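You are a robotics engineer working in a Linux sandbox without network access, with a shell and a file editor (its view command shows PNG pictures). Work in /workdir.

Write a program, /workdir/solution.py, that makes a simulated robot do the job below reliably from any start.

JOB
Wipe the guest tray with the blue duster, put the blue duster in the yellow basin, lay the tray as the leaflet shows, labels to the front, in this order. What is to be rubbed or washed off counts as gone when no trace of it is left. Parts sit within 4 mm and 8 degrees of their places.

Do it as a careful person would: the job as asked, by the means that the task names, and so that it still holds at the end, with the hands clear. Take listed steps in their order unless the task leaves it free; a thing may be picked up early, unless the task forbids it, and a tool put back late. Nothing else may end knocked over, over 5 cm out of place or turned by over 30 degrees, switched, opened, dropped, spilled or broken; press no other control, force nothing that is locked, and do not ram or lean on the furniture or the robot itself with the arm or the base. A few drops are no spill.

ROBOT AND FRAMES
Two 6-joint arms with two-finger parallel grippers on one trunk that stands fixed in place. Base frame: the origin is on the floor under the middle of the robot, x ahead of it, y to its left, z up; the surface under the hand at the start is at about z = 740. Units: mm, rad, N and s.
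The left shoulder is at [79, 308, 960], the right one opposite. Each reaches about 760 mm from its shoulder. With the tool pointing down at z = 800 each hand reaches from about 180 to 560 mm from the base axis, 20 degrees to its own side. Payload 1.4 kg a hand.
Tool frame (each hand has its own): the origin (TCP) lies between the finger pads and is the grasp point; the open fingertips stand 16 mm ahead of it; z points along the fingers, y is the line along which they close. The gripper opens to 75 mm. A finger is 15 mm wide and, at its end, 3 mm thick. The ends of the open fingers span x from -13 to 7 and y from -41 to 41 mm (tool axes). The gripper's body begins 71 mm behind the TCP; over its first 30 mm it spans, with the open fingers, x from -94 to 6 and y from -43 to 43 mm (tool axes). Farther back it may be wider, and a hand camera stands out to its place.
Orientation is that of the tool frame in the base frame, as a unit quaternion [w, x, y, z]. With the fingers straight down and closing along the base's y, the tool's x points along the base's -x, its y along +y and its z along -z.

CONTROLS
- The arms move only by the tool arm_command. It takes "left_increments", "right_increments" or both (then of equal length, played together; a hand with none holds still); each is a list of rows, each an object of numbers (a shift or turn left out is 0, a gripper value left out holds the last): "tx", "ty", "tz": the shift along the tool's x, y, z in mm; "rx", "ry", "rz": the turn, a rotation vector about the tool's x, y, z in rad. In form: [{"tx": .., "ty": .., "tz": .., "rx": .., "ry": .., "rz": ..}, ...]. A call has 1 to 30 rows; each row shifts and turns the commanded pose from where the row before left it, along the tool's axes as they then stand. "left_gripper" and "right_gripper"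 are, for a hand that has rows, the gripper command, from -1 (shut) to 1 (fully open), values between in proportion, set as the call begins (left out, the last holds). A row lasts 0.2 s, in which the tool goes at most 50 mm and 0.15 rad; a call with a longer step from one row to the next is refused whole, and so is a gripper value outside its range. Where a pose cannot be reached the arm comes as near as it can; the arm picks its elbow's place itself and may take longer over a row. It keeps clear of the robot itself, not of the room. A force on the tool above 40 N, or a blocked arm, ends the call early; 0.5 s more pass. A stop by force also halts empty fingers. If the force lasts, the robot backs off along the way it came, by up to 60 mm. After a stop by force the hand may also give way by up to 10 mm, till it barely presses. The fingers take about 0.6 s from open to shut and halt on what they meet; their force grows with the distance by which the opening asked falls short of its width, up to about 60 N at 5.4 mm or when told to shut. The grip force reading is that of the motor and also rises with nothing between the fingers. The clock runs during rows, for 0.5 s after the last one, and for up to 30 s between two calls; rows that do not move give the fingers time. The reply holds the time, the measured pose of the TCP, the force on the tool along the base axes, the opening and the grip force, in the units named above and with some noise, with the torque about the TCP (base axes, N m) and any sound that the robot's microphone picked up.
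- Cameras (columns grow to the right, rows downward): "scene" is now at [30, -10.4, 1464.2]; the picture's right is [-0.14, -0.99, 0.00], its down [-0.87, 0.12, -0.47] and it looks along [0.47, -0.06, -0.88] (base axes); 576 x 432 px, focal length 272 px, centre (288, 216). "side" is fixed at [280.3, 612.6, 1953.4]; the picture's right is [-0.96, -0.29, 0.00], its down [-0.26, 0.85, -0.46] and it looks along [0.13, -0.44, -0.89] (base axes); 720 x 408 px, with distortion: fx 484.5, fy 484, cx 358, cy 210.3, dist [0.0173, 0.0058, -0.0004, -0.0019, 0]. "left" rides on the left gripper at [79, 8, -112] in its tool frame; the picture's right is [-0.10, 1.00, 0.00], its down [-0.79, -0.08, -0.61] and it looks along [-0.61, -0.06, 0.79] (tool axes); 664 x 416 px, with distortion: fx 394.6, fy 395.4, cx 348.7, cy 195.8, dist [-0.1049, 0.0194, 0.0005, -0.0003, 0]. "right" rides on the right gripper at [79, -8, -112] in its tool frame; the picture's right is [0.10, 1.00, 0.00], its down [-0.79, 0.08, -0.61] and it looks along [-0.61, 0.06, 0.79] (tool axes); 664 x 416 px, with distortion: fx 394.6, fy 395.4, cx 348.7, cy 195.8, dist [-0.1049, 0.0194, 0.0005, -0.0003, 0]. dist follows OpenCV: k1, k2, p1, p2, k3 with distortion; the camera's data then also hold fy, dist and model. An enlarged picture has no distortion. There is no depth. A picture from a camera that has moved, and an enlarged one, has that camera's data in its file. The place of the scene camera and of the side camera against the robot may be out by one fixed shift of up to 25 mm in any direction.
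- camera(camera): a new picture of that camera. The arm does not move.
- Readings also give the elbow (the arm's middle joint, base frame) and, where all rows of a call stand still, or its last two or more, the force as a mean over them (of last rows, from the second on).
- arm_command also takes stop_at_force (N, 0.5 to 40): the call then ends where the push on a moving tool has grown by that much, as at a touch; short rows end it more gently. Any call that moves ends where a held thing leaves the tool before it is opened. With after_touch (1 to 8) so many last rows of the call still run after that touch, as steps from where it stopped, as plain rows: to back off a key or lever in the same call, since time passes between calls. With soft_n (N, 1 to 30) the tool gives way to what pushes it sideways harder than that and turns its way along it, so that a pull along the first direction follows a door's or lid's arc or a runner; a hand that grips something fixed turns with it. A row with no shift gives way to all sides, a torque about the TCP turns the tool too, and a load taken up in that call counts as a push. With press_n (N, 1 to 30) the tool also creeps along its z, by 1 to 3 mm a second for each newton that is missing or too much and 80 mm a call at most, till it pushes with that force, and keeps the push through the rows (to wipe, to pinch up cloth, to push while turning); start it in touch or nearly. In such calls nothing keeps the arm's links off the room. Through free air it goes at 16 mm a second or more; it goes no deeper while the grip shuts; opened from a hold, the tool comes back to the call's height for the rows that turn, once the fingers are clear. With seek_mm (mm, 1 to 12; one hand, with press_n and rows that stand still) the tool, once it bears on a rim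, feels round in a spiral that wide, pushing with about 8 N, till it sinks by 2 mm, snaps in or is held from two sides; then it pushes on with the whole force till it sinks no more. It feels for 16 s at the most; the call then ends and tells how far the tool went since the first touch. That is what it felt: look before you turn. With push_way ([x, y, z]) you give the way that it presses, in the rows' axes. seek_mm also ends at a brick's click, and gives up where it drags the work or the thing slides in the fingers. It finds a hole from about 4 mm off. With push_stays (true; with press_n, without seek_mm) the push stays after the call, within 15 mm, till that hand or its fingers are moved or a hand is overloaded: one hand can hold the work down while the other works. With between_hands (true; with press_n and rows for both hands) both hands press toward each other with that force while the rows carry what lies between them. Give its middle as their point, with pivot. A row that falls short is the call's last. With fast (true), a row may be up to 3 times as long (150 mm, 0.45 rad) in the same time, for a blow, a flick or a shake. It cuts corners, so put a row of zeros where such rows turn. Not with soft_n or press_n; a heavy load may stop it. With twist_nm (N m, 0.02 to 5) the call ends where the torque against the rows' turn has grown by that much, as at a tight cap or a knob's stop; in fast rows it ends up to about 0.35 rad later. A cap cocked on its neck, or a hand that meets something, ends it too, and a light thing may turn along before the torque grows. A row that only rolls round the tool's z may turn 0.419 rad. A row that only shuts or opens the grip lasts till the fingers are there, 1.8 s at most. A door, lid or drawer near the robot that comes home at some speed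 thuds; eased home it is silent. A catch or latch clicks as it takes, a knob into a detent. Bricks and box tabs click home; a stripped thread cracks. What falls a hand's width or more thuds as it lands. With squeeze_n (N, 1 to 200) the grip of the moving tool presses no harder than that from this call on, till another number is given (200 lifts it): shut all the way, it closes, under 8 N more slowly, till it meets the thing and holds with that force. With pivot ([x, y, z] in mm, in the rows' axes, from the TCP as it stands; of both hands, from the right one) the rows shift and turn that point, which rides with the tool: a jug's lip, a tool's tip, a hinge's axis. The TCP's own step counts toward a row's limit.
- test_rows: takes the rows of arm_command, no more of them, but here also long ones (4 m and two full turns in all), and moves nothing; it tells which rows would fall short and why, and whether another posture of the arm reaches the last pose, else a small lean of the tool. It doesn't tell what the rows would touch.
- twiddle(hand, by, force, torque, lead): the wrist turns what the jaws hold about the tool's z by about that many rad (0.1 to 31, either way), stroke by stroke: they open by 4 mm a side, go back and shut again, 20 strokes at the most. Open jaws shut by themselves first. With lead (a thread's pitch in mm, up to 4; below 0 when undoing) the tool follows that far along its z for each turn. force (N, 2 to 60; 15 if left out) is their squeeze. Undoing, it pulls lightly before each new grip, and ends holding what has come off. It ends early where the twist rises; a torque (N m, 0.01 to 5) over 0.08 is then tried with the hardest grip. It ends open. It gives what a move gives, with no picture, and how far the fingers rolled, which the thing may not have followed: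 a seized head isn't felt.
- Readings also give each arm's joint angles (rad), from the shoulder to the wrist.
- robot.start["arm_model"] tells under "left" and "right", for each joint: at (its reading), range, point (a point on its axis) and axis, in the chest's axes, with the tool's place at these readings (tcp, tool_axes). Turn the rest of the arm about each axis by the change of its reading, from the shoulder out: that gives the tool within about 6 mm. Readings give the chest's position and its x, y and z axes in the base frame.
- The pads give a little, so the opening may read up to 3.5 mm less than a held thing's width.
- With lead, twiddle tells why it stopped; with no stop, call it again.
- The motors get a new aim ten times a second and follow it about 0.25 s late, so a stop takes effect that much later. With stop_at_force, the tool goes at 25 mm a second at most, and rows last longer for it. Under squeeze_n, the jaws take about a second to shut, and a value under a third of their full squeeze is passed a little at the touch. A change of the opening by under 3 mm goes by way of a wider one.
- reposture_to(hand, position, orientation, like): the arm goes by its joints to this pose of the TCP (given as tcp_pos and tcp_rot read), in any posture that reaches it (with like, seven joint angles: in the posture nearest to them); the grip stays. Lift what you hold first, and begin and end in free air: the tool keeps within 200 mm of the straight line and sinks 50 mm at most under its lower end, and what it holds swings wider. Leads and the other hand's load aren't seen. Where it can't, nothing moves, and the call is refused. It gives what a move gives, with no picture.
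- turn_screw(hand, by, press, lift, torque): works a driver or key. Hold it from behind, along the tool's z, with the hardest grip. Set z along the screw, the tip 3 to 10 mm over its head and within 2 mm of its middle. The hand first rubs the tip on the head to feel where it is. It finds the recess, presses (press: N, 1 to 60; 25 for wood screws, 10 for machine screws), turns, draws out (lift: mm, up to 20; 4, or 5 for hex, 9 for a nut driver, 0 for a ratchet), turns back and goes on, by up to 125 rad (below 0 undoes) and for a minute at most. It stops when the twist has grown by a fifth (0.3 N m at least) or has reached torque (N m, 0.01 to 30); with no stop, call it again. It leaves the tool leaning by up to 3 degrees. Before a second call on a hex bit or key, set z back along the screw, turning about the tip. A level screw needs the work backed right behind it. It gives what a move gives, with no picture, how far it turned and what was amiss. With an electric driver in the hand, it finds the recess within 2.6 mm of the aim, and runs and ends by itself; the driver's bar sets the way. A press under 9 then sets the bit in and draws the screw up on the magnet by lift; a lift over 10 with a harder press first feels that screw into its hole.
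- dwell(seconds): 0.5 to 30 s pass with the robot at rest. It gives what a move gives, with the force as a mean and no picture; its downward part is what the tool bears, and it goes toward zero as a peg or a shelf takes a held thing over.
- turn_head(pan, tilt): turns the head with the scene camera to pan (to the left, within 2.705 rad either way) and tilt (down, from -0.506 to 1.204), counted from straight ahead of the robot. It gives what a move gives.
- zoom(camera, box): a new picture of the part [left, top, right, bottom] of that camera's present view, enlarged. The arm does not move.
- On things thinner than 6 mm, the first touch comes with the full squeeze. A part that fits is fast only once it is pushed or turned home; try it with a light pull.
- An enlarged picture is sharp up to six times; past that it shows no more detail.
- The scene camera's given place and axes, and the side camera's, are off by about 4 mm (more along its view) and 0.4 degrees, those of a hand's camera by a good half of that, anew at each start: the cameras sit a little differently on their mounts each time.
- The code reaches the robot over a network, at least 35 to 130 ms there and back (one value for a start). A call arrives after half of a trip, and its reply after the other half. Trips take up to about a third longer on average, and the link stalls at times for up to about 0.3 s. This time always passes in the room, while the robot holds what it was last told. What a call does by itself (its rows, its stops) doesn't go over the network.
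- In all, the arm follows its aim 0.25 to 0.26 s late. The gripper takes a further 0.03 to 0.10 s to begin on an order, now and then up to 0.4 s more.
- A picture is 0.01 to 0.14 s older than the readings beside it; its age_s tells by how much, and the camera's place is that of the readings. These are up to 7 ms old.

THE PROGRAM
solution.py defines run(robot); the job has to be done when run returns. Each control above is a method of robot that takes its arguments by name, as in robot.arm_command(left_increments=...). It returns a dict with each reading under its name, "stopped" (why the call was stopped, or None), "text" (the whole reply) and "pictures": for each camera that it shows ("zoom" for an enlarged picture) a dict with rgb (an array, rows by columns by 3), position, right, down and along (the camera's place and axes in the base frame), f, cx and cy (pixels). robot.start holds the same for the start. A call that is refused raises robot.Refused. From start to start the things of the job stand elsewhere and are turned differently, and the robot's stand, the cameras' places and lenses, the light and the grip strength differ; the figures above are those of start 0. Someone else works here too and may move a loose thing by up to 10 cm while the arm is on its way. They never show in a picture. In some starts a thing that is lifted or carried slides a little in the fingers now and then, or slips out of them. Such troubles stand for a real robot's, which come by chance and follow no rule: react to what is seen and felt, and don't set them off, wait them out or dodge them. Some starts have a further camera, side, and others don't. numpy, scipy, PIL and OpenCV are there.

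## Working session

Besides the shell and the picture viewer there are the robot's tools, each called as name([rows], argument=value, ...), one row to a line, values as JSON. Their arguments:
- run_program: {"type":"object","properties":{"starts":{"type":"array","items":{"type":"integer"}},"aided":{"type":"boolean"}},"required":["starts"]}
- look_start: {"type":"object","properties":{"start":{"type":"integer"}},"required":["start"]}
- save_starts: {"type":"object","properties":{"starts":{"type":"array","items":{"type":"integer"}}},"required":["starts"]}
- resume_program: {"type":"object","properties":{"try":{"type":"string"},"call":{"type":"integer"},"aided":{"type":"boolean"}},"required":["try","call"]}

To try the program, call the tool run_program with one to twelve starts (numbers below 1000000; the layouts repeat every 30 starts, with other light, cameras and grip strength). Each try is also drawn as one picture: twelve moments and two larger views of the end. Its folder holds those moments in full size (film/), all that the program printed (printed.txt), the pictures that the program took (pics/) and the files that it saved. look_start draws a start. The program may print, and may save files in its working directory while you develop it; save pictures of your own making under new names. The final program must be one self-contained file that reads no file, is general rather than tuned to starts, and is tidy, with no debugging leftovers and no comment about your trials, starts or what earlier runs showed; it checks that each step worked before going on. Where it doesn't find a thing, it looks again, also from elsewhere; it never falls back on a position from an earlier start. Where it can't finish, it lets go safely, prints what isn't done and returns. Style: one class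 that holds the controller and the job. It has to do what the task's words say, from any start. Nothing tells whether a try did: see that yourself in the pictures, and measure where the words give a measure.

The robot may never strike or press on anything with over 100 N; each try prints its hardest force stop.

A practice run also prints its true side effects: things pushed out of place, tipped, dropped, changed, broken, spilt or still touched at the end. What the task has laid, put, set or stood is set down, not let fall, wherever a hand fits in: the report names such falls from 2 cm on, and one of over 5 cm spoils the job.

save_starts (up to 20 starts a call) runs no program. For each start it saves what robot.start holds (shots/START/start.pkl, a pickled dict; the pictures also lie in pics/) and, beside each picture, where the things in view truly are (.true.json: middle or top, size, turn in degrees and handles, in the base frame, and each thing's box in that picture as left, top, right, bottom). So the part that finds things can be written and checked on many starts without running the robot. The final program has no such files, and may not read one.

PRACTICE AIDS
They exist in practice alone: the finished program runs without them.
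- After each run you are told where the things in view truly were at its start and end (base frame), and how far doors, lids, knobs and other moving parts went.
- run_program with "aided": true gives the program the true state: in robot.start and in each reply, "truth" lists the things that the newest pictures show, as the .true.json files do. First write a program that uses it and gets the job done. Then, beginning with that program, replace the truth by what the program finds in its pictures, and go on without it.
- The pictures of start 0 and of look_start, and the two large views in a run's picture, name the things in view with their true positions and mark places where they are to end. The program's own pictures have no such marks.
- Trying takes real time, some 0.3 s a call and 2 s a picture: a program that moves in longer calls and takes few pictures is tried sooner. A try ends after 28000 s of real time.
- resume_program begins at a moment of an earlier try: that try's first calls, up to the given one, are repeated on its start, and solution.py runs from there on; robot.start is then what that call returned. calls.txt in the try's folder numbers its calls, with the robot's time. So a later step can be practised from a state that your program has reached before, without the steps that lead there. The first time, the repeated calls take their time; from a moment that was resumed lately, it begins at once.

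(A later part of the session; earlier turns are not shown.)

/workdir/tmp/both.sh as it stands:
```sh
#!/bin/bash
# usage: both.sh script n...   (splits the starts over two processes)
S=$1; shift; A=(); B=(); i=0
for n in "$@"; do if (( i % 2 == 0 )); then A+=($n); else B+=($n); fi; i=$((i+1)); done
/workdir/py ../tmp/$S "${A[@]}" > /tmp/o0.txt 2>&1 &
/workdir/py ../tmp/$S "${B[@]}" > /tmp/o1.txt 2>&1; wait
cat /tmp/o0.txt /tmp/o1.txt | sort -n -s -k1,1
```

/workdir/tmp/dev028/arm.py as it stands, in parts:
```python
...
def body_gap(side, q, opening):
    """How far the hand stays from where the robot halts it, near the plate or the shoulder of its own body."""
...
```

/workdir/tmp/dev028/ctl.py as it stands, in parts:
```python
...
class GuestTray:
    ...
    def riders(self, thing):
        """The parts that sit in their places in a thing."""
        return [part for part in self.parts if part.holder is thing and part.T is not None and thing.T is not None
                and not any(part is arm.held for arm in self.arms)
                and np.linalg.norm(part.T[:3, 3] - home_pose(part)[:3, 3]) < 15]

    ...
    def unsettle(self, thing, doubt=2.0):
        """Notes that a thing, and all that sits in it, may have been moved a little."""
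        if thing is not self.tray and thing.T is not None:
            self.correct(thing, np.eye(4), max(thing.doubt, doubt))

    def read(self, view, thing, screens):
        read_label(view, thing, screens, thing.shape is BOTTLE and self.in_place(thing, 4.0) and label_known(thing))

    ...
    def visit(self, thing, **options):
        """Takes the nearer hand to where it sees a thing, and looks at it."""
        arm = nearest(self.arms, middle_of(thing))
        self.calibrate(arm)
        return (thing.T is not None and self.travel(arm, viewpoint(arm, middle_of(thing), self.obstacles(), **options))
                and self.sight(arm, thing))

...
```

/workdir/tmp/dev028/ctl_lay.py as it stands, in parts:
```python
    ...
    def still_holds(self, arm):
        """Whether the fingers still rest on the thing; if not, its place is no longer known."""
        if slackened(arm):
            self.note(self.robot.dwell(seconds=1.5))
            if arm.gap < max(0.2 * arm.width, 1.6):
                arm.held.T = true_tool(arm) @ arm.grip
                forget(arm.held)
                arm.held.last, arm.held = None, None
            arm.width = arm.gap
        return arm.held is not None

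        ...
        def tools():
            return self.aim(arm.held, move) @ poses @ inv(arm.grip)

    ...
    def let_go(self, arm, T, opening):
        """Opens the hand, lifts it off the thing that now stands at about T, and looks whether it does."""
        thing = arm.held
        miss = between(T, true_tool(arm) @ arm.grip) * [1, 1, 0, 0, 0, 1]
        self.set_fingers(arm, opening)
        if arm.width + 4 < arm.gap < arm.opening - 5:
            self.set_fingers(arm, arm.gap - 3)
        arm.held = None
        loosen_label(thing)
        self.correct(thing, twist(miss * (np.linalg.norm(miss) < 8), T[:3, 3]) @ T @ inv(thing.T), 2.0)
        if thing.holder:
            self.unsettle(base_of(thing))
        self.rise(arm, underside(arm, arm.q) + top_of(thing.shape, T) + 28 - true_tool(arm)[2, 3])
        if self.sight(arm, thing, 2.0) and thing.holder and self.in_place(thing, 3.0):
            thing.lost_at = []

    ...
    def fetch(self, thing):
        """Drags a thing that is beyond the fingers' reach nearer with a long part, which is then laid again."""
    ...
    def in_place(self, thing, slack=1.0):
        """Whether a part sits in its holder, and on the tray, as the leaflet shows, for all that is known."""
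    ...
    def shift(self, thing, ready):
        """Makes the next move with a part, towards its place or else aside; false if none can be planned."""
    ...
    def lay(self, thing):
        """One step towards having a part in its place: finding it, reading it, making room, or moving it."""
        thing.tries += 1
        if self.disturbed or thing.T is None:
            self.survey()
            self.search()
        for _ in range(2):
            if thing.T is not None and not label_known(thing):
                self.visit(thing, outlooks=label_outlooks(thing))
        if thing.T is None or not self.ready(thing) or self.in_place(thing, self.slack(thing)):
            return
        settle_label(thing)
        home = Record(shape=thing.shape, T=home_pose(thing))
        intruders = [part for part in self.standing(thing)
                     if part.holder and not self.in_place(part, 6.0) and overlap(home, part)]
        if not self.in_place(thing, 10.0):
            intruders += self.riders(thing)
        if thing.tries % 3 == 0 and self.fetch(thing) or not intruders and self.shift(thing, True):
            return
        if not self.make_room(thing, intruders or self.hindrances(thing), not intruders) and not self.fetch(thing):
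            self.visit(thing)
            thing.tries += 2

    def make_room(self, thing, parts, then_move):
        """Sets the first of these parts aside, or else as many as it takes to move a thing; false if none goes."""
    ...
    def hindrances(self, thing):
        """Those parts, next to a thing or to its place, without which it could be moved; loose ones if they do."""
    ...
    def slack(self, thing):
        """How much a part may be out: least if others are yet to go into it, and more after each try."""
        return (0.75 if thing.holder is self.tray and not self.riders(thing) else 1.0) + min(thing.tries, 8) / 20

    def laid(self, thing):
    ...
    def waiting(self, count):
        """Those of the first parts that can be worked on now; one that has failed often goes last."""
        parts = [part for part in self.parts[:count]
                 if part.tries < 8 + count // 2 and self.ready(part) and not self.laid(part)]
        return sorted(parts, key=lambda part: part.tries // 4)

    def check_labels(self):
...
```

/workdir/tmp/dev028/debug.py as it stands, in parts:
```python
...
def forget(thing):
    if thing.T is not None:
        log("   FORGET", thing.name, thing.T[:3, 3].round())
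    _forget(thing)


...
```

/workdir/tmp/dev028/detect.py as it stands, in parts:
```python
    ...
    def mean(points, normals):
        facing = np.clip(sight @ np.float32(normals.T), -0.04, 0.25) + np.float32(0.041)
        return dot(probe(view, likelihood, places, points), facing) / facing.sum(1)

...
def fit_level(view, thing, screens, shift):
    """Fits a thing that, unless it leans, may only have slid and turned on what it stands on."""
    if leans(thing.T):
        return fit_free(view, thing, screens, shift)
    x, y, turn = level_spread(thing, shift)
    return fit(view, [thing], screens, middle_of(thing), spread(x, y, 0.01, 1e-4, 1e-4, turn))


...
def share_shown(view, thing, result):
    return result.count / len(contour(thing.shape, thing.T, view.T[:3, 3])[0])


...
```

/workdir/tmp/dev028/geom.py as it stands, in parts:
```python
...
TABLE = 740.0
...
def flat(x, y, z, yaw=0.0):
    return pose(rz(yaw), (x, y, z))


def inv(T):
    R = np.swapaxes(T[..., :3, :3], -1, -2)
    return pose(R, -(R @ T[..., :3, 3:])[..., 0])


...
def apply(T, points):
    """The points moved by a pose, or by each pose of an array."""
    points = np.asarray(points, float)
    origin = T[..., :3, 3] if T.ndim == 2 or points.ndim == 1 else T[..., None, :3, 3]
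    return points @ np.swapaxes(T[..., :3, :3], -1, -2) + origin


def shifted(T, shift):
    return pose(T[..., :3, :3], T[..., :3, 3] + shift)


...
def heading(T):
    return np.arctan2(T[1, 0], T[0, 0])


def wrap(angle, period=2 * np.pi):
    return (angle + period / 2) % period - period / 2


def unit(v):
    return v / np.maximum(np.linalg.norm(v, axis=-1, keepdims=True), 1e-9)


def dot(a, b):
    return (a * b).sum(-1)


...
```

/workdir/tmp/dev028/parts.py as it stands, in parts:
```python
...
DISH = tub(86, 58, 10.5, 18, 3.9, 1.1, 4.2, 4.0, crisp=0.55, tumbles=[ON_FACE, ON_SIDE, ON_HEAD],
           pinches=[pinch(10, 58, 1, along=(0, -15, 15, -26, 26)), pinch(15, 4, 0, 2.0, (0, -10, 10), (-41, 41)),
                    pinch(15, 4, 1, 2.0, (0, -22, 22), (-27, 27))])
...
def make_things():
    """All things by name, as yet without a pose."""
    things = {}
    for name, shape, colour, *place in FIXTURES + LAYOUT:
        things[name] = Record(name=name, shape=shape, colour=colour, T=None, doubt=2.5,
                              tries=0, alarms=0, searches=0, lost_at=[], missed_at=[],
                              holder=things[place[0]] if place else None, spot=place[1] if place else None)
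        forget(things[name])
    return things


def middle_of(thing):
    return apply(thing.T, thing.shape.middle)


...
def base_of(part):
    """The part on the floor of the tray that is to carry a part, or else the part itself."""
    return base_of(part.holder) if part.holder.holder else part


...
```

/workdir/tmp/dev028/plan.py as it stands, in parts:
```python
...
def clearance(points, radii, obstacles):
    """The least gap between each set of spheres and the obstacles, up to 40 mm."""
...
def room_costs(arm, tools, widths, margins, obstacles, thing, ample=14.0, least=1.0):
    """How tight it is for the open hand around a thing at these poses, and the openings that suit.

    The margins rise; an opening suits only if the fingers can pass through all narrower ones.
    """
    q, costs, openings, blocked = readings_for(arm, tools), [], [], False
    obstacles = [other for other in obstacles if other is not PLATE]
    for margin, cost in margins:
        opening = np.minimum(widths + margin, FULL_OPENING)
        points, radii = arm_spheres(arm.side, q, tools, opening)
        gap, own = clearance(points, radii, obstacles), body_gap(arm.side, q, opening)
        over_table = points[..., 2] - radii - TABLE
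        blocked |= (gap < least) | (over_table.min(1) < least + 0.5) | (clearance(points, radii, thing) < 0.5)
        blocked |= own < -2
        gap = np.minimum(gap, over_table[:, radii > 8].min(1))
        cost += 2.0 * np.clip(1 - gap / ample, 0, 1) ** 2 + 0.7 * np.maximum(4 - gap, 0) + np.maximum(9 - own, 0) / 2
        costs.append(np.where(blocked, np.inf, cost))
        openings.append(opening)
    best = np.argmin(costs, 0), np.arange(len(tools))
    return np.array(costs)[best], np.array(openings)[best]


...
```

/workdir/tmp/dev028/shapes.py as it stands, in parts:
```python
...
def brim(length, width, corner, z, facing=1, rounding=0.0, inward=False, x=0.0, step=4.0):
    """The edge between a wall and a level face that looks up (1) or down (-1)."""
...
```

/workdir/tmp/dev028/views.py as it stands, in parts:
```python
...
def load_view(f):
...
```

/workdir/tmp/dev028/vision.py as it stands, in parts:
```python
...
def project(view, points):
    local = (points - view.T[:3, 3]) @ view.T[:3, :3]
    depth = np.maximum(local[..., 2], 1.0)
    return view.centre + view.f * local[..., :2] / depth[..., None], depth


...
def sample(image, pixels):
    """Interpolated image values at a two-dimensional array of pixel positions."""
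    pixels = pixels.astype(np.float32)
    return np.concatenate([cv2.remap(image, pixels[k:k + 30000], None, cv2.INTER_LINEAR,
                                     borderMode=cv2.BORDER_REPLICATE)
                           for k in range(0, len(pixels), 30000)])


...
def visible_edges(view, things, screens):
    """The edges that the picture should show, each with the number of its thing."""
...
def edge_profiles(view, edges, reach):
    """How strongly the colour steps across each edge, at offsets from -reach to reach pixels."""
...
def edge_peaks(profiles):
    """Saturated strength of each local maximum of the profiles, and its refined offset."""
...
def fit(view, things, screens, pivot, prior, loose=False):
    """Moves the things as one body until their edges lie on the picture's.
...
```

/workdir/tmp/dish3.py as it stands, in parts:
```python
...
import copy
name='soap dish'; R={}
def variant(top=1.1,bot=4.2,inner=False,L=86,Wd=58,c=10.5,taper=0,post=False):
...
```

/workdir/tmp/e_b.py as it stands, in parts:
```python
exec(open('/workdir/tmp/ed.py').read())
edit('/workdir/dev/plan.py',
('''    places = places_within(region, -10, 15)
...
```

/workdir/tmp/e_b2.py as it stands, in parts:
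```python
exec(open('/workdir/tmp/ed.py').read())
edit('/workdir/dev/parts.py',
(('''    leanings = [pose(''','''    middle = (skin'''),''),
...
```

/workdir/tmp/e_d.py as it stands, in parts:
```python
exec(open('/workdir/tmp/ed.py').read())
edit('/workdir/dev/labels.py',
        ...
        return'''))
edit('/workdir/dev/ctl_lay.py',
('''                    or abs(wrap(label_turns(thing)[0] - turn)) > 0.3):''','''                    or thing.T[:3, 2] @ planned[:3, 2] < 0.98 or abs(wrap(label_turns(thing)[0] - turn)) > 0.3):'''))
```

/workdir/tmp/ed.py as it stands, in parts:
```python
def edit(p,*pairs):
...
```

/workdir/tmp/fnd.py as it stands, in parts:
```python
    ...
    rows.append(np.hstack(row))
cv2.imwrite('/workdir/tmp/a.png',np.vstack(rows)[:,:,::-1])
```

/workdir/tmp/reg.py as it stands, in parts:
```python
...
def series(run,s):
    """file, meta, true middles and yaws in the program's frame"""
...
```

```bash
cd /workdir; cat > tmp/e29.py <<'EOF'
exec(open('tmp/ed.py').read())
edit('dev/ctl_lay.py',
("""                arm.held.last, arm.held = None, None
""","""                arm.held.last, arm.held, self.disturbed = None, None, True
"""),
("""        if thing.holder:
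            self.unsettle(base_of(thing))
""","""        if thing.holder:
            thing.allowance += 0.07 * self.in_place(thing, 3.0)
            self.unsettle(base_of(thing))
"""),
("""            intruders += self.riders(thing)
        if thing.tries % 3 == 0 and self.fetch(thing) or not intruders and self.shift(thing, True):
            return
        if not self.make_room(thing, intruders or self.hindrances(thing), not intruders) and not self.fetch(thing):
            self.visit(thing)
            thing.tries += 2
""","""            intruders += self.load_of(thing)
        if thing.tries % 3 == 0 and self.fetch(thing) or not intruders and self.shift(thing, True):
            return
        thing.allowance += 0.25 * self.in_place(thing, 3.0)
        if not (self.in_place(thing, self.slack(thing))
                or self.make_room(thing, intruders or self.load_of(thing) or self.hindrances(thing), not intruders)
                or self.fetch(thing)):
            thing.tries += 2
            if self.visit(thing) and not self.in_place(thing, 10.0):
                forget(thing)

    def load_of(self, thing):
        \"\"\"All that sits in a thing, the topmost first.\"\"\"
        return [part for rider in self.riders(thing) for part in self.load_of(rider) + [rider]]
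"""),
("""        \"\"\"How much a part may be out: least if others are yet to go into it, and more after each try.\"\"\"
        return (0.75 if thing.holder is self.tray and not self.riders(thing) else 1.0) + min(thing.tries, 8) / 20
""","""        \"\"\"How much a part may be out: least if others are yet to go into it, and more after each effort.\"\"\"
        least = 0.96 if thing.holder is not self.tray else 0.8 if self.riders(thing) else 0.65
        return min(least + thing.allowance, 1.25)
"""),
("""        return sorted(parts, key=lambda part: part.tries // 4)
""","""        return sorted((part for part in parts if not any(part.holder is other for other in parts)),
                      key=lambda part: part.tries // 4)
"""),
("""can be worked on now; one that has failed often goes last.""","""can be worked on now, holders first; one that fails often goes last."""))
edit('dev/parts.py',("tries=0, alarms=0, searches=0,","tries=0, allowance=0.0, alarms=0, searches=0,"))
edit('dev/plan.py',
("""    The margins rise; an opening suits only if the fingers can pass through all narrower ones.
""","""    The margins rise; an opening suits only if the fingers can pass through all narrower ones. The
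    farther a part of the hand is from the pads, the more it may sway.
"""),
("""        gap, own = clearance(points, radii, obstacles), body_gap(arm.side, q, opening)
        over_table = points[..., 2] - radii - TABLE
        blocked |= (gap < least) | (over_table.min(1) < least + 0.5) | (clearance(points, radii, thing) < 0.5)
        blocked |= own < -2
        gap = np.minimum(gap, over_table[:, radii > 8].min(1))
""","""        gaps, own = clearance(points[:, :, None], radii[:, None], obstacles), body_gap(arm.side, q, opening)
        over_table = points[..., 2] - radii - TABLE
        blocked |= (gaps.min(1) < least) | (over_table.min(1) < least + 0.5) | (clearance(points, radii, thing) < 0.5)
        blocked |= own < -2
        sway = np.clip(0.08 * (np.linalg.norm(points - tools[:, None, :3, 3], axis=-1) - 45), 0, 6)
        gap = np.minimum((gaps - sway).min(1), over_table[:, radii > 8].min(1))
"""))
EOF
python3 tmp/e29.py; ./build.sh dev/debug.py; cat tmp/gaps.py; cat tmp/sim.py; sed -n 1,140p dev/detect.py
```

```text
3219 solution.py
# gaps.py RUN start NNN... : clearance of the hand from each thing at these views
from sim import *
run,s=sys.argv[1:3]
for k in sys.argv[3:]:
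    v,W,m,st,region,arms=world(run,s,int(k)); side=os.path.basename(glob.glob(f'/workdir/runs/{run}_start{s}/v{int(k):03d}*.jpg')[0]).split('_')[1]
    a=[a for a in arms if a.name==side][0]
    P,R=arm_spheres(a.side,m['q'],m['tool'],m['gap'])
    print(k,'tool',m['tool'][:3,3].round(1),'x',m['tool'][:3,0].round(2),'z',m['tool'][:3,2].round(2),m['held'] and (m['tool']@m['grip'])[:3,3].round(1),{n:round(float(clearance(P,R,[t])),1) for n,t in W.items() if t.T is not None and n!=m['held'] and clearance(P,R,[t])<12})
from views import *
def arms_at(m=None,side=None):
    st=pickle.load(open('/workdir/shots/0/start.pkl','rb')); A=[make_arm(n,st) for n in SIDES]
    for a in A:
        a.q=PARKED*[a.side,1,1,1,1,1]
        if m is not None and a.name==side: a.q=m['q']; a.gap=m['gap']
    return A
def world(run,s,k):
    f=glob.glob(f'/workdir/runs/{run}_start{s}/v{k:03d}*.jpg')[0]; v,W,m,st=load_view(f)
    m2=pickle.load(open(sorted(glob.glob(f'/workdir/runs/{run}_start{s}/v002*.pkl'))[0],'rb'))
    O=[apply(T,W[n].shape.skin[:,:3]) for n,T in m2['things'].items() if T is not None and n!='leaflet']
    return v,W,m,st,ConvexHull(np.vstack(O)[:,:2]).equations,arms_at(m,os.path.basename(f).split('_')[1])
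def fmt(v): return None if v is None else f"<{v.kind} {v.arm.name} cost {v.cost:.1f} w{v.width:.0f} op{v.opening:.0f}/{v.release:.0f} drop {v.drop} tilt{np.degrees(np.arccos(np.clip(-v.tool[2, 2], -1, 1))):.0f} q{readings_for(v.arm,v.tool).round(2)} to {v.target[:3, 3].round()}>"


# ---------------------------------------------------------------- finding things

SEARCH_AREA = ((130, 900), (-750, 900))


def level_grid(area, step, z):
    (x0, x1), (y0, y1) = area
    x, y = np.meshgrid(np.arange(x0, x1, step), np.arange(y0, y1, step), indexing="ij")
    return np.stack([x, y, np.full(x.shape, z)], -1)


def table_colour(view, screens=()):
    """The commonest colour in the middle of the table, where nothing stands on it or hides it."""
    places = level_grid(((230, 740), (-520, 680)), 8, TABLE).reshape(-1, 3)
    pixels = project(view, places)[0]
    shown = in_frame(view, pixels) & unobstructed(view.T[:3, 3], places, np.zeros(len(places)), screens)
    for thing in screens:
        if thing.shape is TRAY or thing.shape is BASIN:
            shown &= distance(places, thing.shape.solids[1], thing.T) > 20
    colours = sample(view.smooth, pixels[None, shown if shown.sum() > 50 else slice(None)])[0]
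    typical = np.median(colours, 0)
    for reach in (0.3, 0.2, 0.15):
        misses = np.abs(np.log((colours + 4) / (typical + 4))).max(1)
        typical = np.median(colours[misses <= max(reach, misses.min())], 0)
    return typical


def colour_maps(view, screens=()):
    """For each known colour, how likely each pixel has it; the maps are half the picture's size."""
    logs = np.log((cv2.pyrDown(view.rgb) + 4) / (table_colour(view, screens) + 4)).astype(np.float32)
    red, blue, light = logs[..., 0] - logs[..., 1], logs[..., 2] - logs[..., 1], logs[..., 1]
    maps = {}
    for name, (r, b, level, level_spread) in COLOURS.items():
        size, angle = float(np.hypot(r, b)), np.arctan2(b, r)
        c, s = float(np.cos(angle)), float(np.sin(angle))
        along, across = 0.018 + 0.2 * size, 0.018 + 0.07 * size
        miss = (((c * red + s * blue - size) / along) ** 2 + ((c * blue - s * red) / across) ** 2
                + ((light - level) / level_spread) ** 2)
        maps[name] = (1 + miss / 8) ** -5.5 / (along * across * level_spread)
    total = sum(maps.values()) + 0.5
    return {name: likelihood / total for name, likelihood in maps.items()}


def silhouette(view, thing, scale=1.0):
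    pixels = project(view, apply(thing.T, thing.shape.skin[:, :3]))[0]
    return cv2.convexHull(np.rint(pixels * scale).astype(np.int32))


def unclaimed(view, maps, sought, things):
    """The map of a thing's colour, made undecided where others stand and on areas too large for it."""
    likelihood = maps[sought.colour]
    size = int(1.1 * sought.shape.radius * view.f / (view.T[2, 3] - TABLE))
    taken = np.uint8(cv2.morphologyEx(cv2.blur(likelihood, (5, 5)), cv2.MORPH_OPEN, np.ones((size, size))) > 0.3)
    covered = np.zeros_like(taken)
    for thing in things:
        if thing.shape is not TRAY:
            alike = sought.colour == thing.colour or sought.colour in ("white", "slate") and thing.shape.height > 70
            cv2.fillConvexPoly(taken if alike else covered, silhouette(view, thing, 0.5), 1)
    likelihood = np.maximum(likelihood, covered * np.float32(0.3))
    return np.where(cv2.dilate(taken, np.ones((3, 3))), np.float32(0.3), likelihood)


def probe(view, image, places, offsets):
    """The values of a half-size map at each offset from each place."""
    a, b = (np.float32(v @ view.T[:3, :3]) for v in (places - view.T[:3, 3], offsets))
    scale = np.float32(view.f / 2) / (a[:, 2:] + b[:, 2])
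    columns, rows = ((a[:, k, None] + b[:, k]) * scale + np.float32(view.centre[k] / 2) for k in (0, 1))
    return np.concatenate([cv2.remap(image, columns[k:k + 30000], rows[k:k + 30000], cv2.INTER_LINEAR)
                           for k in range(0, len(places), 30000)])


def colour_scores(view, likelihood, shape, rest, places, yaws):
    """For places and turns: how much more of its colour a shape would cover than lie beside it."""
    skin = shape.skin[shape.tinted & (shape.skin[:, 3:] @ rest[2, :3] > -0.5)]
    skin = skin[np.linspace(0, len(skin) - 1, min(len(skin), 71)).astype(int)]
    footprint = apply(rest, shape.skin[:, :3])
    outward = rz(np.arange(16) * np.pi / 8 + 0.13)[:, :, 0]
    beside = (footprint[(footprint @ outward.T).argmax(0)] + 9 * outward) * [1, 1, 0]
    beside = np.r_[beside, (beside + np.roll(beside, 1, 0)) / 2]
    outward = np.r_[outward, unit(outward + np.roll(outward, 1, 0))]
    beside, outward = np.r_[beside, beside + footprint[:, 2].max() * UP], np.r_[outward, -outward] + 0.1 * UP
    sight = np.float32(unit(view.T[:3, 3] - places))

    def mean(points, normals):
        facing = np.clip(sight @ np.float32(normals.T), -0.04, 0.25) + np.float32(0.041)
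        return dot(probe(view, likelihood, places, points), facing) / facing.sum(1)

    return np.array([mean(apply(T @ rest, skin[:, :3]), skin[:, 3:] @ (T @ rest)[:3, :3].T)
                     - 0.7 * mean(apply(T, beside), apply(T, outward)) for T in pose(rz(yaws))]).T


def best_poses(scores, places, yaws, apart, period, count, least):
    """The highest scoring level poses that differ from each other."""
    found = []
    while len(found) < count and scores.max() > least:
        i, j = np.unravel_index(scores.argmax(), scores.shape)
        found.append(flat(*places[i], yaws[j]))
        close = np.linalg.norm(places - places[i], axis=1) < apart
        scores[np.ix_(close, np.abs(wrap(yaws - yaws[j], period)) < 0.45)] = least
    return found


def propose(view, likelihood, shape, rest, area, count):
    """The most promising poses of a shape that lies in this way."""
    step = np.clip(shape.radius / 20, 3.5, 10)
    places = level_grid(area, step, TABLE).reshape(-1, 3)
    size = int((0.7 if shape is BASIN else 0.3) * shape.radius * view.f / (view.T[2, 3] - TABLE)) + 1
    near = cv2.dilate(cv2.blur(likelihood, (5, 5)), np.ones((size, size)))
    if len(places):
        places = places[probe(view, near, places, apply(rest, shape.middle[None]))[:, 0] > 0.5]
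    if not len(places):
        return []
    turns = shape.turns if abs(rest[2, 2]) > 0.9 else ONE_WAY
    yaws = np.zeros(1) if turns == ROUND else np.arange(0, 2 * np.pi / turns - 0.01, np.pi / 24)
    rough = colour_scores(view, likelihood, shape, rest, places, yaws[::6]).max(1)
    places = places[np.argsort(-rough)[:700]]
    scores = colour_scores(view, likelihood, shape, rest, places, yaws)
    return [T @ rest for T in best_poses(scores, places, yaws, 3.5 * step, 2 * np.pi / turns, count, 0.2)]


def fit_free(view, thing, screens, shift):
    """Fits a thing that may have shifted and tipped in any way."""
    turn = shift / max(0.6 * thing.shape.radius, 25)
    return fit(view, [thing], screens, middle_of(thing), spread(shift, shift, shift, turn, turn, turn))


def fit_level(view, thing, screens, shift):
    """Fits a thing that, unless it leans, may only have slid and turned on what it stands on."""
    if leans(thing.T):
        return fit_free(view, thing, screens, shift)
    x, y, turn = level_spread(thing, shift)
    return fit(view, [thing], screens, middle_of(thing), spread(x, y, 0.01, 1e-4, 1e-4, turn))


def outweighs(result, rival, shape, margin):
    """Whether a fit has clearly more edges found than its rival, beyond those that chance would give."""
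    gain = sum(sign * each.count * (each.support - 0.5 * shape.crisp) for sign, each in ((1, result), (-1, rival)))
    return gain > margin * max(result.count, rival.count)
```

```bash
cd /workdir; cat > tmp/e29.py <<'EOF'
exec(open('tmp/ed.py').read())
edit('dev/ctl_lay.py',
("""            if self.visit(thing) and not self.in_place(thing, 10.0):
                forget(thing)
""","""            if not (self.visit(thing) and self.in_place(thing, 10.0)):
                forget(thing)
                self.disturbed = True
"""))
EOF
python3 tmp/e29.py; ./build.sh dev/debug.py; cat tmp/reg.py tmp/views.py; sed -n 140,175p dev/detect.py; ls runs/028_start109 | grep -i soap | grep jpg
```

```text
3220 solution.py
from views import *
from det import NAME
def tp(t): return np.array(t.get('centre',t.get('top')),float)
def series(run,s):
    """file, meta, true middles and yaws in the program's frame"""
    F=sorted(glob.glob(f'/workdir/runs/{run}_start{s}/v*.pkl')); M=[pickle.load(open(f,'rb')) for f in F]; W=make_things(); X=None
    for f,m in zip(F,M):
        tr={NAME[k]:v for k,v in m.get('truth',{}).items() if k in NAME}
        if X is None:
            if m['things']['tray'] is None or 'tray' not in tr or m['things']['soap'] is None and m['things']['shampoo'] is None: continue
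            P=[(apply(m['things'][n],W[n].shape.middle)[:2],tp(t)[:2]) for n,t in tr.items() if n in W and m['things'][n] is not None and n!='basin']
            A,B=(np.array([p[k] for p in P])@[1,1j] for k in (0,1)); ok=np.abs(A-B-np.median((A-B).real)-1j*np.median((A-B).imag))<10; A,B=A[ok],B[ok]
            z=((A-A.mean())*np.conj(B-B.mean())).sum(); z/=abs(z); E=m['things']['tray'][:2,3]@[1,1j]; c=E-z*(tp(tr['tray'])[:2]@[1,1j]); c=(c+A.mean()-z*B.mean())/2
            X=flat(c.real,c.imag,0,np.angle(z))
        true={}
        for n,t in tr.items():
            p=apply(X,tp(t)); names=[k for k in W if k==n or n in('coaster','glass') and k.endswith(n)]
            pos=lambda k:m['tool']@m['grip'] if m.get('held')==k else m['things'][k]
            names=[k for k in names if pos(k) is not None]
            if names and n!='basin':
                k=min(names,key=lambda k:np.linalg.norm(apply(pos(k),W[k].shape.middle)-p))
                true[k]=Record(p=p,yaw=np.radians(t['yaw'])+heading(X),tilt=t.get('tilt',0),err=apply(pos(k),W[k].shape.middle)-p)
        yield f[:-3]+'jpg',m,true
STARTS=[0,1,5,6,7,13,14,15,16,17]
if __name__=='__main__':
    import collections
    D=collections.defaultdict(lambda:([],[])); H=[]
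    for s in STARTS:
        for f,m,true in series('020',s):
            for n,c in m.get('clarity',{}).items():
                if n in true:
                    e=np.linalg.norm(true[n].err); k=n.split()[-1]+('*' if f.endswith(n.replace(' ','_')+'.jpg') else '')
                    if e<3: D[k][0].append(c)
                    elif e>7: D[k][1].append(c)
            if m.get('held') in true: H.append((s,os.path.basename(f)[:-4],true[m['held']].err))
    for k,(a,b) in sorted(D.items()): print(k.ljust(13),len(a),np.percentile(a,[1,5,20,50]) if a else '',' wrong',len(b),np.percentile(b,[50,80,95]) if b else '')
    E=np.array([h[2] for h in H]); print(len(E),np.percentile(np.linalg.norm(E[:,:2],axis=1),[50,80,95]),np.percentile(E[:,2],[5,20,50,80,95]))
    for h in H:
        if 4<np.linalg.norm(h[2])<60: print(h[0],h[1],h[2].round(),end='; ')
    return gain > margin * max(result.count, rival.count)


def share_shown(view, thing, result):
    return result.count / len(contour(thing.shape, thing.T, view.T[:3, 3])[0])


def refit(view, thing, screens, shift):
    """A level fit. A holder with a row of like holes is also tried further along its length."""
    best = fit_level(view, thing, screens, shift)
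    others = [screen for screen in screens if screen is not thing]
    doubtful = ((thing.shape is STAND or thing.shape is RACK) and best.support < 0.85
                and share_shown(view, thing, best) > 0.35)
    for slide in (-60, -45, -30, -15, 15, 30, 45, 60) if doubtful else ():
        trial = Record(shape=thing.shape, T=thing.T @ flat(slide, 0, 0))
        result = fit_level(view, trial, others, 4.0)
        if outweighs(result, best, thing.shape, 0.03):
            best, result.motion = result, result.motion @ trial.T @ inv(thing.T)
    return best


def separation(a, b):
    """How far two things are apart, if they are near; below zero where they would stand in one another."""
    if np.linalg.norm(middle_of(a) - middle_of(b)) > a.shape.radius + b.shape.radius:
        return np.inf
    return min(distance(apply(p.T, p.shape.matter), body, q.T).min()
               for p, q in ((a, b), (b, a)) for body in q.shape.solids)


def overlap(a, b):
    return separation(a, b) < -3 or np.linalg.norm(middle_of(a) - middle_of(b)) < 8


def support_level(place, known):
    """The height of the table, or of the floor of the tray or the basin, at this place."""
    for thing in known:
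v034_left_soap_dish.jpg
v035_left_soap_dish.jpg
v036_left_soap_dish.jpg
v037_left_soap_dish.jpg
v038_left_soap_dish.jpg
v039_left_soap_dish.jpg
v040_left_soap_dish.jpg
v065_left_soap_dish.jpg
v082_left_soap_dish.jpg
v097_left_soap_dish.jpg
v107_left_soap_dish.jpg
v144_left_soap.jpg
v145_left_soap.jpg
v146_left_soap.jpg
v147_left_soap.jpg
v148_left_soap.jpg
v149_left_soap.jpg
v150_left_soap.jpg
v151_left_soap.jpg
v152_left_soap.jpg
v153_left_soap.jpg
v155_left_soap.jpg
v156_left_soap.jpg
v157_left_soap.jpg
v158_left_soap.jpg
v159_left_soap.jpg
v160_left_soap.jpg
v172_left_soap.jpg
v181_left_soap_dish.jpg
v183_right_soap.jpg
v184_left_soap_dish.jpg
v185_left_soap.jpg
v186_left_soap.jpg
v187_left_soap.jpg
v188_left_soap.jpg
v189_left_soap.jpg
v190_left_soap.jpg
v191_left_soap.jpg
v192_left_soap.jpg
v193_left_soap.jpg
v194_left_soap.jpg
v226_right_soap_dish.jpgcat: tmp/views.py: No such file or directory
```

```bash
cd /workdir; cat dev/views.py; cat > tmp/dishv.py <<'EOF'
from reg import *
name='soap dish'; tiles=[]; rng=np.random.default_rng(1)
for s in sys.argv[1:]:
    C=[]
    for f,m,true in series('028',s):
        T=m['things'][name]
        if name in true and 'tray' in true and T is not None and m.get('held')!=name and name in m.get('clarity',{}) and T[2,3]>742 and 'soap' in f:
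            C.append((f,T,(true[name].err-true['tray'].err)[:2]))
    for k in np.linspace(0,len(C)-1,4).astype(int):
        f,T,e=C[k]; v,W,m,st=load_view(f); t=Record(shape=DISH,T=shifted(T,np.r_[-e,0]))
        E=visible_edges(v,[t],[x for x in v.screens if x is not W[name]]+[t]); c=project(v,middle_of(t))[0]; d=project(v,middle_of(t))[1]; r=60*v.f/d
        sc=380/(2*r); M=np.array([[sc,0,-(c[0]-r)*sc],[0,sc,-(c[1]-r*.75)*sc]]); im=cv2.warpAffine(np.uint8(v.rgb),M,(380,285),flags=cv2.INTER_CUBIC)
        for p in E.pixels: cv2.circle(im,tuple(np.rint(M@np.r_[p,1]).astype(int).tolist()),1,(255,0,0),-1)
        cv2.putText(im,f"{s}:{os.path.basename(f)[1:4]}",(3,15),0,.5,(0,0,255),1); tiles.append(im)
cv2.imwrite('/workdir/tmp/a.png',np.vstack([np.hstack(tiles[k:k+4]) for k in range(0,len(tiles),4)])[...,::-1])
EOF
rm -f tmp/a.png; ./py ../tmp/dishv.py 109 102 105 101
```

```text
from load import *
import json,re
def load_view(f):
    m=pickle.load(open(f[:-3]+'pkl','rb')); c=m['centre']+0.5
    v=make_view(dict(rgb=cv2.imread(f)[:,:,::-1],f=m['f'],cx=c[0],cy=c[1]),m['T']); W=make_things()
    for n,T in m['things'].items(): W[n].T=T
    held=m.get('held'); st=[t for t in W.values() if t.T is not None and t.name!=held]
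    if 'tool' in m:
        v.blinds.append(Record(T=m['tool'],shape=hand_shape(m['gap'])))
    v.screens=st+v.blinds
    if held:
        W[held].T=m['tool']@m['grip']; v.screens.append(Record(T=W[held].T,shape=W[held].shape))
    return v,W,m,st
def hand_views(d):
    """file, arm, given camera pose, lag"""
    J=[json.load(open(f)) for f in sorted(glob.glob(d+'/pics/*_zoom.json'),key=lambda f:int(os.path.basename(f).split('_')[0]))]
    J=[j for j in J if j['f']<600]; out=[]; lag={}; held=None
    for l in open(d+'/trace.txt'):
        m=re.match(r'  #\d+ [\d.]+ arm .*(left|right)_in?=.* lag \[([^]]*)\]',l)
        if m: lag[m.group(1)]=np.array(m.group(2).split(),float)
        m=re.match(r'  look (v\d+_(left|right)\S*) ',l)
        if m: out.append((f'{d}/{m.group(1)}.jpg',m.group(2),given_pose(J[len(out)]),lag.get(m.group(2),np.zeros(6))))
    assert len(out)==len(J),(len(out),len(J))
    return out
```

View /workdir/tmp/a.png

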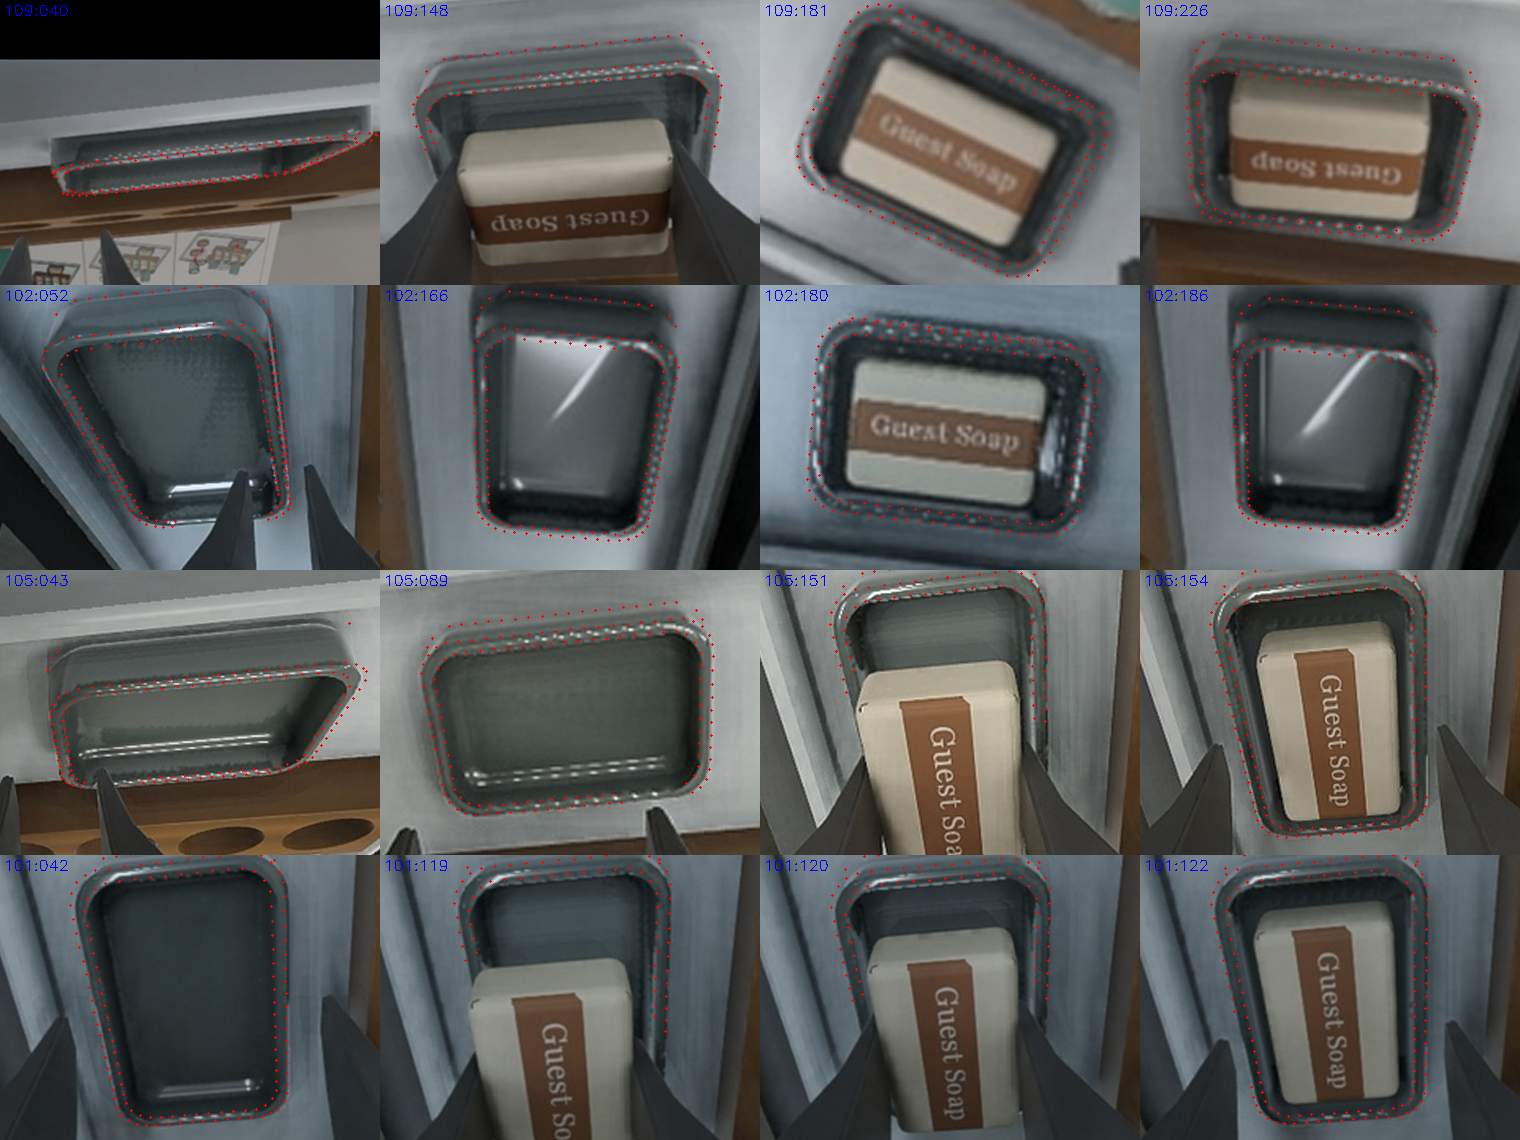

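```bash
cd /workdir; cat > tmp/dish4.py <<'EOF'
# cache dish views (cropped) with true pose
from reg import *
name='soap dish'; out=[]
for s in sys.argv[1:]:
    n=0
    for f,m,true in series('028',s):
        T=m['things'][name]; scene='scene' in f
        if name in true and 'tray' in true and T is not None and m.get('held')!=name and (scene or name in m.get('clarity',{})):
            e=(true[name].err-true['tray'].err)[:2]
            if not scene and 'soap' not in f and int(os.path.basename(f)[1:4])%3: continue
            if scene and int(os.path.basename(f)[1:4])%2: continue
            if np.linalg.norm(e)<8 and T[2,2]>0.999: out.append((f,flat(*(T[:3,3]-np.r_[e,0]),heading(T)+wrap(true[name].yaw-heading(T),np.pi))))
pickle.dump(out,open(f'/workdir/tmp/dish_{sys.argv[1]}.pkl','wb')); print(len(out))
EOF
tmp/both.sh dish4.py $(seq 100 111)
cat > tmp/dish5.py <<'EOF'
from reg import *
import copy
L=pickle.load(open('/workdir/tmp/dish_100.pkl','rb'))+pickle.load(open('/workdir/tmp/dish_101.pkl','rb'))
E=dict(outer=brim(86,58,10.5,18,1,1.1),bottom=brim(86,58,10.5,0,-1,4.2),inner=brim(78.2,50.2,8.5,18,1,1.1,inward=True))
H={}; bins=np.arange(-6,6.1,0.5)
for f,T in L:
    if 'scene' in f or T[2,3]<742: continue
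    v,W,m,st=load_view(f); eye=apply(inv(T),v.T[:3,3]); scr=[x for x in v.screens if x is not W['soap dish']]
    for k,e in E.items():
        front=dot(e[:,3+3:9],unit(eye-e[:,:3]))>0
        for side,sel in (('facing',front),('away',~front)):
            sh=copy.copy(DISH); sh.edges=e[sel]
            if not sel.any(): continue
            t=Record(shape=sh,T=T); ed=visible_edges(v,[t],scr+[t])
            if len(ed.points)<3: continue
            c=project(v,apply(T,[0,0,18. if k!='bottom' else 0]))[0]; sg=np.sign(dot(ed.normals,ed.pixels-c))
            st_,off=edge_peaks(edge_profiles(v,ed,25)); mm=off*sg[:,None]*(ed.depth/v.f)[:,None]
            h=H.setdefault((k,side),[np.zeros(len(bins)-1),0]); h[0]+=np.histogram(mm,bins,weights=st_)[0]; h[1]+=len(mm)
print(' '*20,' '.join('%4.1f'%b for b in bins[:-1]+.25))
for k,(h,n) in H.items(): print(str(k).ljust(20)[:20],' '.join('%4d'%x for x in 100*h/n),n)
EOF
./py ../tmp/dish5.py
```

```text
199
259
                     -5.8 -5.2 -4.8 -4.2 -3.8 -3.2 -2.8 -2.2 -1.8 -1.2 -0.8 -0.2  0.2  0.8  1.2  1.8  2.2  2.8  3.2  3.8  4.2  4.8  5.2  5.8
('outer', 'facing')     5    7    9   12   17   22   18   13   15   17   16   17   16   12    8    6    7    9    7    6    7    8    8    8 6273
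('outer', 'away')       9    8    9   13   17   15   12   11   10   13   19   25   19    8    3    3    4    4    4    3    3    5    3    4 8300
('bottom', 'facing')   10   10    8   10    9   10   10   15   12   17   13   11   10    8    6    6    5    8   10   11   10    7    2    1 5864
('inner', 'facing')    11   10    9    9   10   10    9    7    7    9   18   20   17   12   11    9   13   21   22   14    7    4    5    4 7234
('inner', 'away')       4    6    6    6    5    4    4    5    5    7   16   25   23   17   16   15   14   15   15   12   11    8    7    9 5637
```

```bash
cd /workdir; cat dev/load.py; cat > tmp/dish6.py <<'EOF'
from reg import *
import copy,load
G=fit.__globals__; plain=G['edge_profiles']; MODE=dict(pol=0,c=None)
def polar(view, edges, reach):
    p=plain(view,edges,reach)
    if MODE['pol']:
        line = edges.pixels[:, None] + np.arange(-reach - 1, reach + 2)[None, :, None] * edges.normals[:, None]
        g=sample(view.smooth,line).mean(-1); sg=np.sign(dot(edges.normals,edges.pixels-MODE['c']))
        ok=(g[:,2:]-g[:,:-2])*sg[:,None]>0
        p=p*np.where(ok,1,MODE['pol'])
    return p
G['edge_profiles']=polar
def variant(top=1.1,bot=4.2,L=86,Wd=58,c=10.5,taper=0,wall=3.9):
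    sh=copy.copy(DISH); e=[brim(L,Wd,c,18,1,top),brim(L-2*wall,Wd-2*wall,8.5,18,1,top,inward=True)]
    if bot: e.append(brim(L-taper,Wd-taper,c,0,-1,bot))
    sh.edges=np.vstack(e); return sh
V=dict(now=(DISH,0),pol=(DISH,.01),thin=(variant(L=85.5,Wd=57.5,wall=3.5,bot=6),0),thinpol=(variant(L=85.5,Wd=57.5,wall=3.5,bot=6),.01),
       nobotpol=(variant(L=85.5,Wd=57.5,wall=3.5,bot=0),.01),round=(variant(top=1.7,wall=3.7,bot=6),.01))
R={}; rng=np.random.default_rng(0)
for f,T in pickle.load(open(f'/workdir/tmp/dish_{sys.argv[1]}.pkl','rb')):
    v,W,m,st=load_view(f); T0=shifted(T,np.r_[rng.normal(0,2,2),0]); scr=[x for x in v.screens if x is not W['soap dish']]
    MODE['c']=project(v,apply(T,[0,0,15.]))[0]
    for k,(sh,MODE['pol']) in V.items():
        t=Record(shape=sh,T=T0); w=fit_level(v,t,scr,3.0); e2=(w.motion@T0-T)[:2,3]
        if w.count>20: R.setdefault(('scene' if 'scene' in f else 'full' if share_shown(v,t,w)>0.7 else 'part',k),[]).append((np.linalg.norm(e2),w.support,w.count))
for k,a in sorted(R.items()):
    a=np.array(a); print(*k,len(a),'err',np.percentile(a[:,0],[50,80,95]).round(1),'>2.5: %.2f'%(a[:,0]>2.5).mean(),'sup',(100*np.percentile(a[:,1],[2,10,50,90])).round(),'n',np.median(a[:,2]))
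EOF
time tmp/both.sh dish6.py 100 101 | sort
```

```text
import os,sys,pickle
sys.path.insert(0,'/workdir/dev')
for _f in ('geom','shapes','parts','vision','detect','labels','cloth','arm','track','plan','viz'):
    if os.path.exists(f'/workdir/dev/{_f}.py'): exec(compile(open(f'/workdir/dev/{_f}.py').read(),f'/workdir/dev/{_f}.py','exec'))
from data import *
np.set_printoptions(precision=2,suppress=True,linewidth=200)
full nobotpol 76 err [0.9 2.2 3.2] >2.5: 0.16 sup [37. 40. 50. 67.] n 128.5
full nobotpol 97 err [0.9 1.4 3. ] >2.5: 0.09 sup [37. 39. 50. 66.] n 124.0
full now 76 err [1.  2.7 4. ] >2.5: 0.22 sup [47. 50. 59. 69.] n 147.0
full now 97 err [0.9 1.9 3.7] >2.5: 0.12 sup [44. 48. 59. 67.] n 146.0
full pol 74 err [1.1 3.  3.9] >2.5: 0.23 sup [35. 38. 46. 60.] n 147.0
full pol 96 err [1.  2.1 3.4] >2.5: 0.14 sup [34. 37. 47. 61.] n 145.0
full round 75 err [3.  4.1 5. ] >2.5: 0.60 sup [40. 45. 57. 65.] n 73.0
full round 94 err [2.5 4.1 4.8] >2.5: 0.50 sup [40. 46. 58. 68.] n 81.0
full thin 75 err [0.8 2.3 3.8] >2.5: 0.16 sup [48. 52. 62. 69.] n 134.0
full thin 96 err [0.9 1.6 3.5] >2.5: 0.09 sup [45. 48. 60. 70.] n 134.0
full thinpol 75 err [1.  2.2 3.4] >2.5: 0.17 sup [34. 39. 48. 61.] n 134.0
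full thinpol 97 err [1.  1.9 3.4] >2.5: 0.14 sup [35. 38. 49. 61.] n 134.0
part nobotpol 112 err [0.8 1.7 3. ] >2.5: 0.06 sup [41. 47. 58. 68.] n 58.5
part nobotpol 76 err [0.9 1.4 2.4] >2.5: 0.05 sup [40. 46. 57. 69.] n 59.0
part now 116 err [1.  3.  4.7] >2.5: 0.22 sup [45. 51. 62. 72.] n 72.0
part now 78 err [1.  2.8 5.9] >2.5: 0.22 sup [48. 53. 62. 71.] n 72.0
part pol 118 err [1.1 2.9 4.1] >2.5: 0.26 sup [36. 42. 51. 63.] n 72.0
part pol 80 err [1.  2.1 3.9] >2.5: 0.16 sup [36. 43. 52. 60.] n 73.0
part round 102 err [1.9 4.1 4.9] >2.5: 0.43 sup [45. 51. 67. 80.] n 42.0
part round 68 err [1.3 3.6 4.9] >2.5: 0.32 sup [52. 56. 69. 79.] n 38.0
part thin 114 err [1.  1.9 6.2] >2.5: 0.13 sup [46. 51. 65. 75.] n 66.0
part thin 78 err [1.  2.1 4.5] >2.5: 0.14 sup [50. 56. 65. 71.] n 61.5
part thinpol 112 err [0.9 2.  3.4] >2.5: 0.11 sup [39. 42. 54. 64.] n 66.5
part thinpol 78 err [0.9 1.5 2.9] >2.5: 0.10 sup [37. 44. 56. 65.] n 61.5
scene nobotpol 37 err [0.8 1.  1.5] >2.5: 0.03 sup [36. 39. 62. 66.] n 132.0
scene nobotpol 40 err [0.8 1.  1.1] >2.5: 0.00 sup [34. 35. 64. 69.] n 132.0
scene now 37 err [0.9 1.  2. ] >2.5: 0.05 sup [51. 55. 63. 68.] n 163.0
scene now 40 err [0.8 1.1 3. ] >2.5: 0.12 sup [51. 51. 61. 70.] n 165.0
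scene pol 37 err [0.8 1.2 1.6] >2.5: 0.03 sup [35. 38. 55. 61.] n 163.0
scene pol 40 err [0.8 1.1 2.5] >2.5: 0.05 sup [33. 34. 55. 60.] n 165.0
scene round 36 err [1.8 4.4 5.1] >2.5: 0.42 sup [39. 43. 54. 64.] n 95.0
scene round 40 err [1.4 3.6 4.4] >2.5: 0.40 sup [40. 41. 54. 62.] n 97.0
scene thin 37 err [0.8 1.  1.7] >2.5: 0.00 sup [54. 60. 65. 73.] n 144.0
scene thin 40 err [0.8 1.  1.6] >2.5: 0.05 sup [53. 53. 63. 70.] n 151.0
scene thinpol 37 err [0.8 1.  1.6] >2.5: 0.03 sup [36. 38. 58. 63.] n 144.0
scene thinpol 40 err [0.8 1.  1.1] >2.5: 0.00 sup [34. 36. 55. 65.] n 151.0
real	0m33.967s
user	0m57.889s
sys	0m1.838s
```

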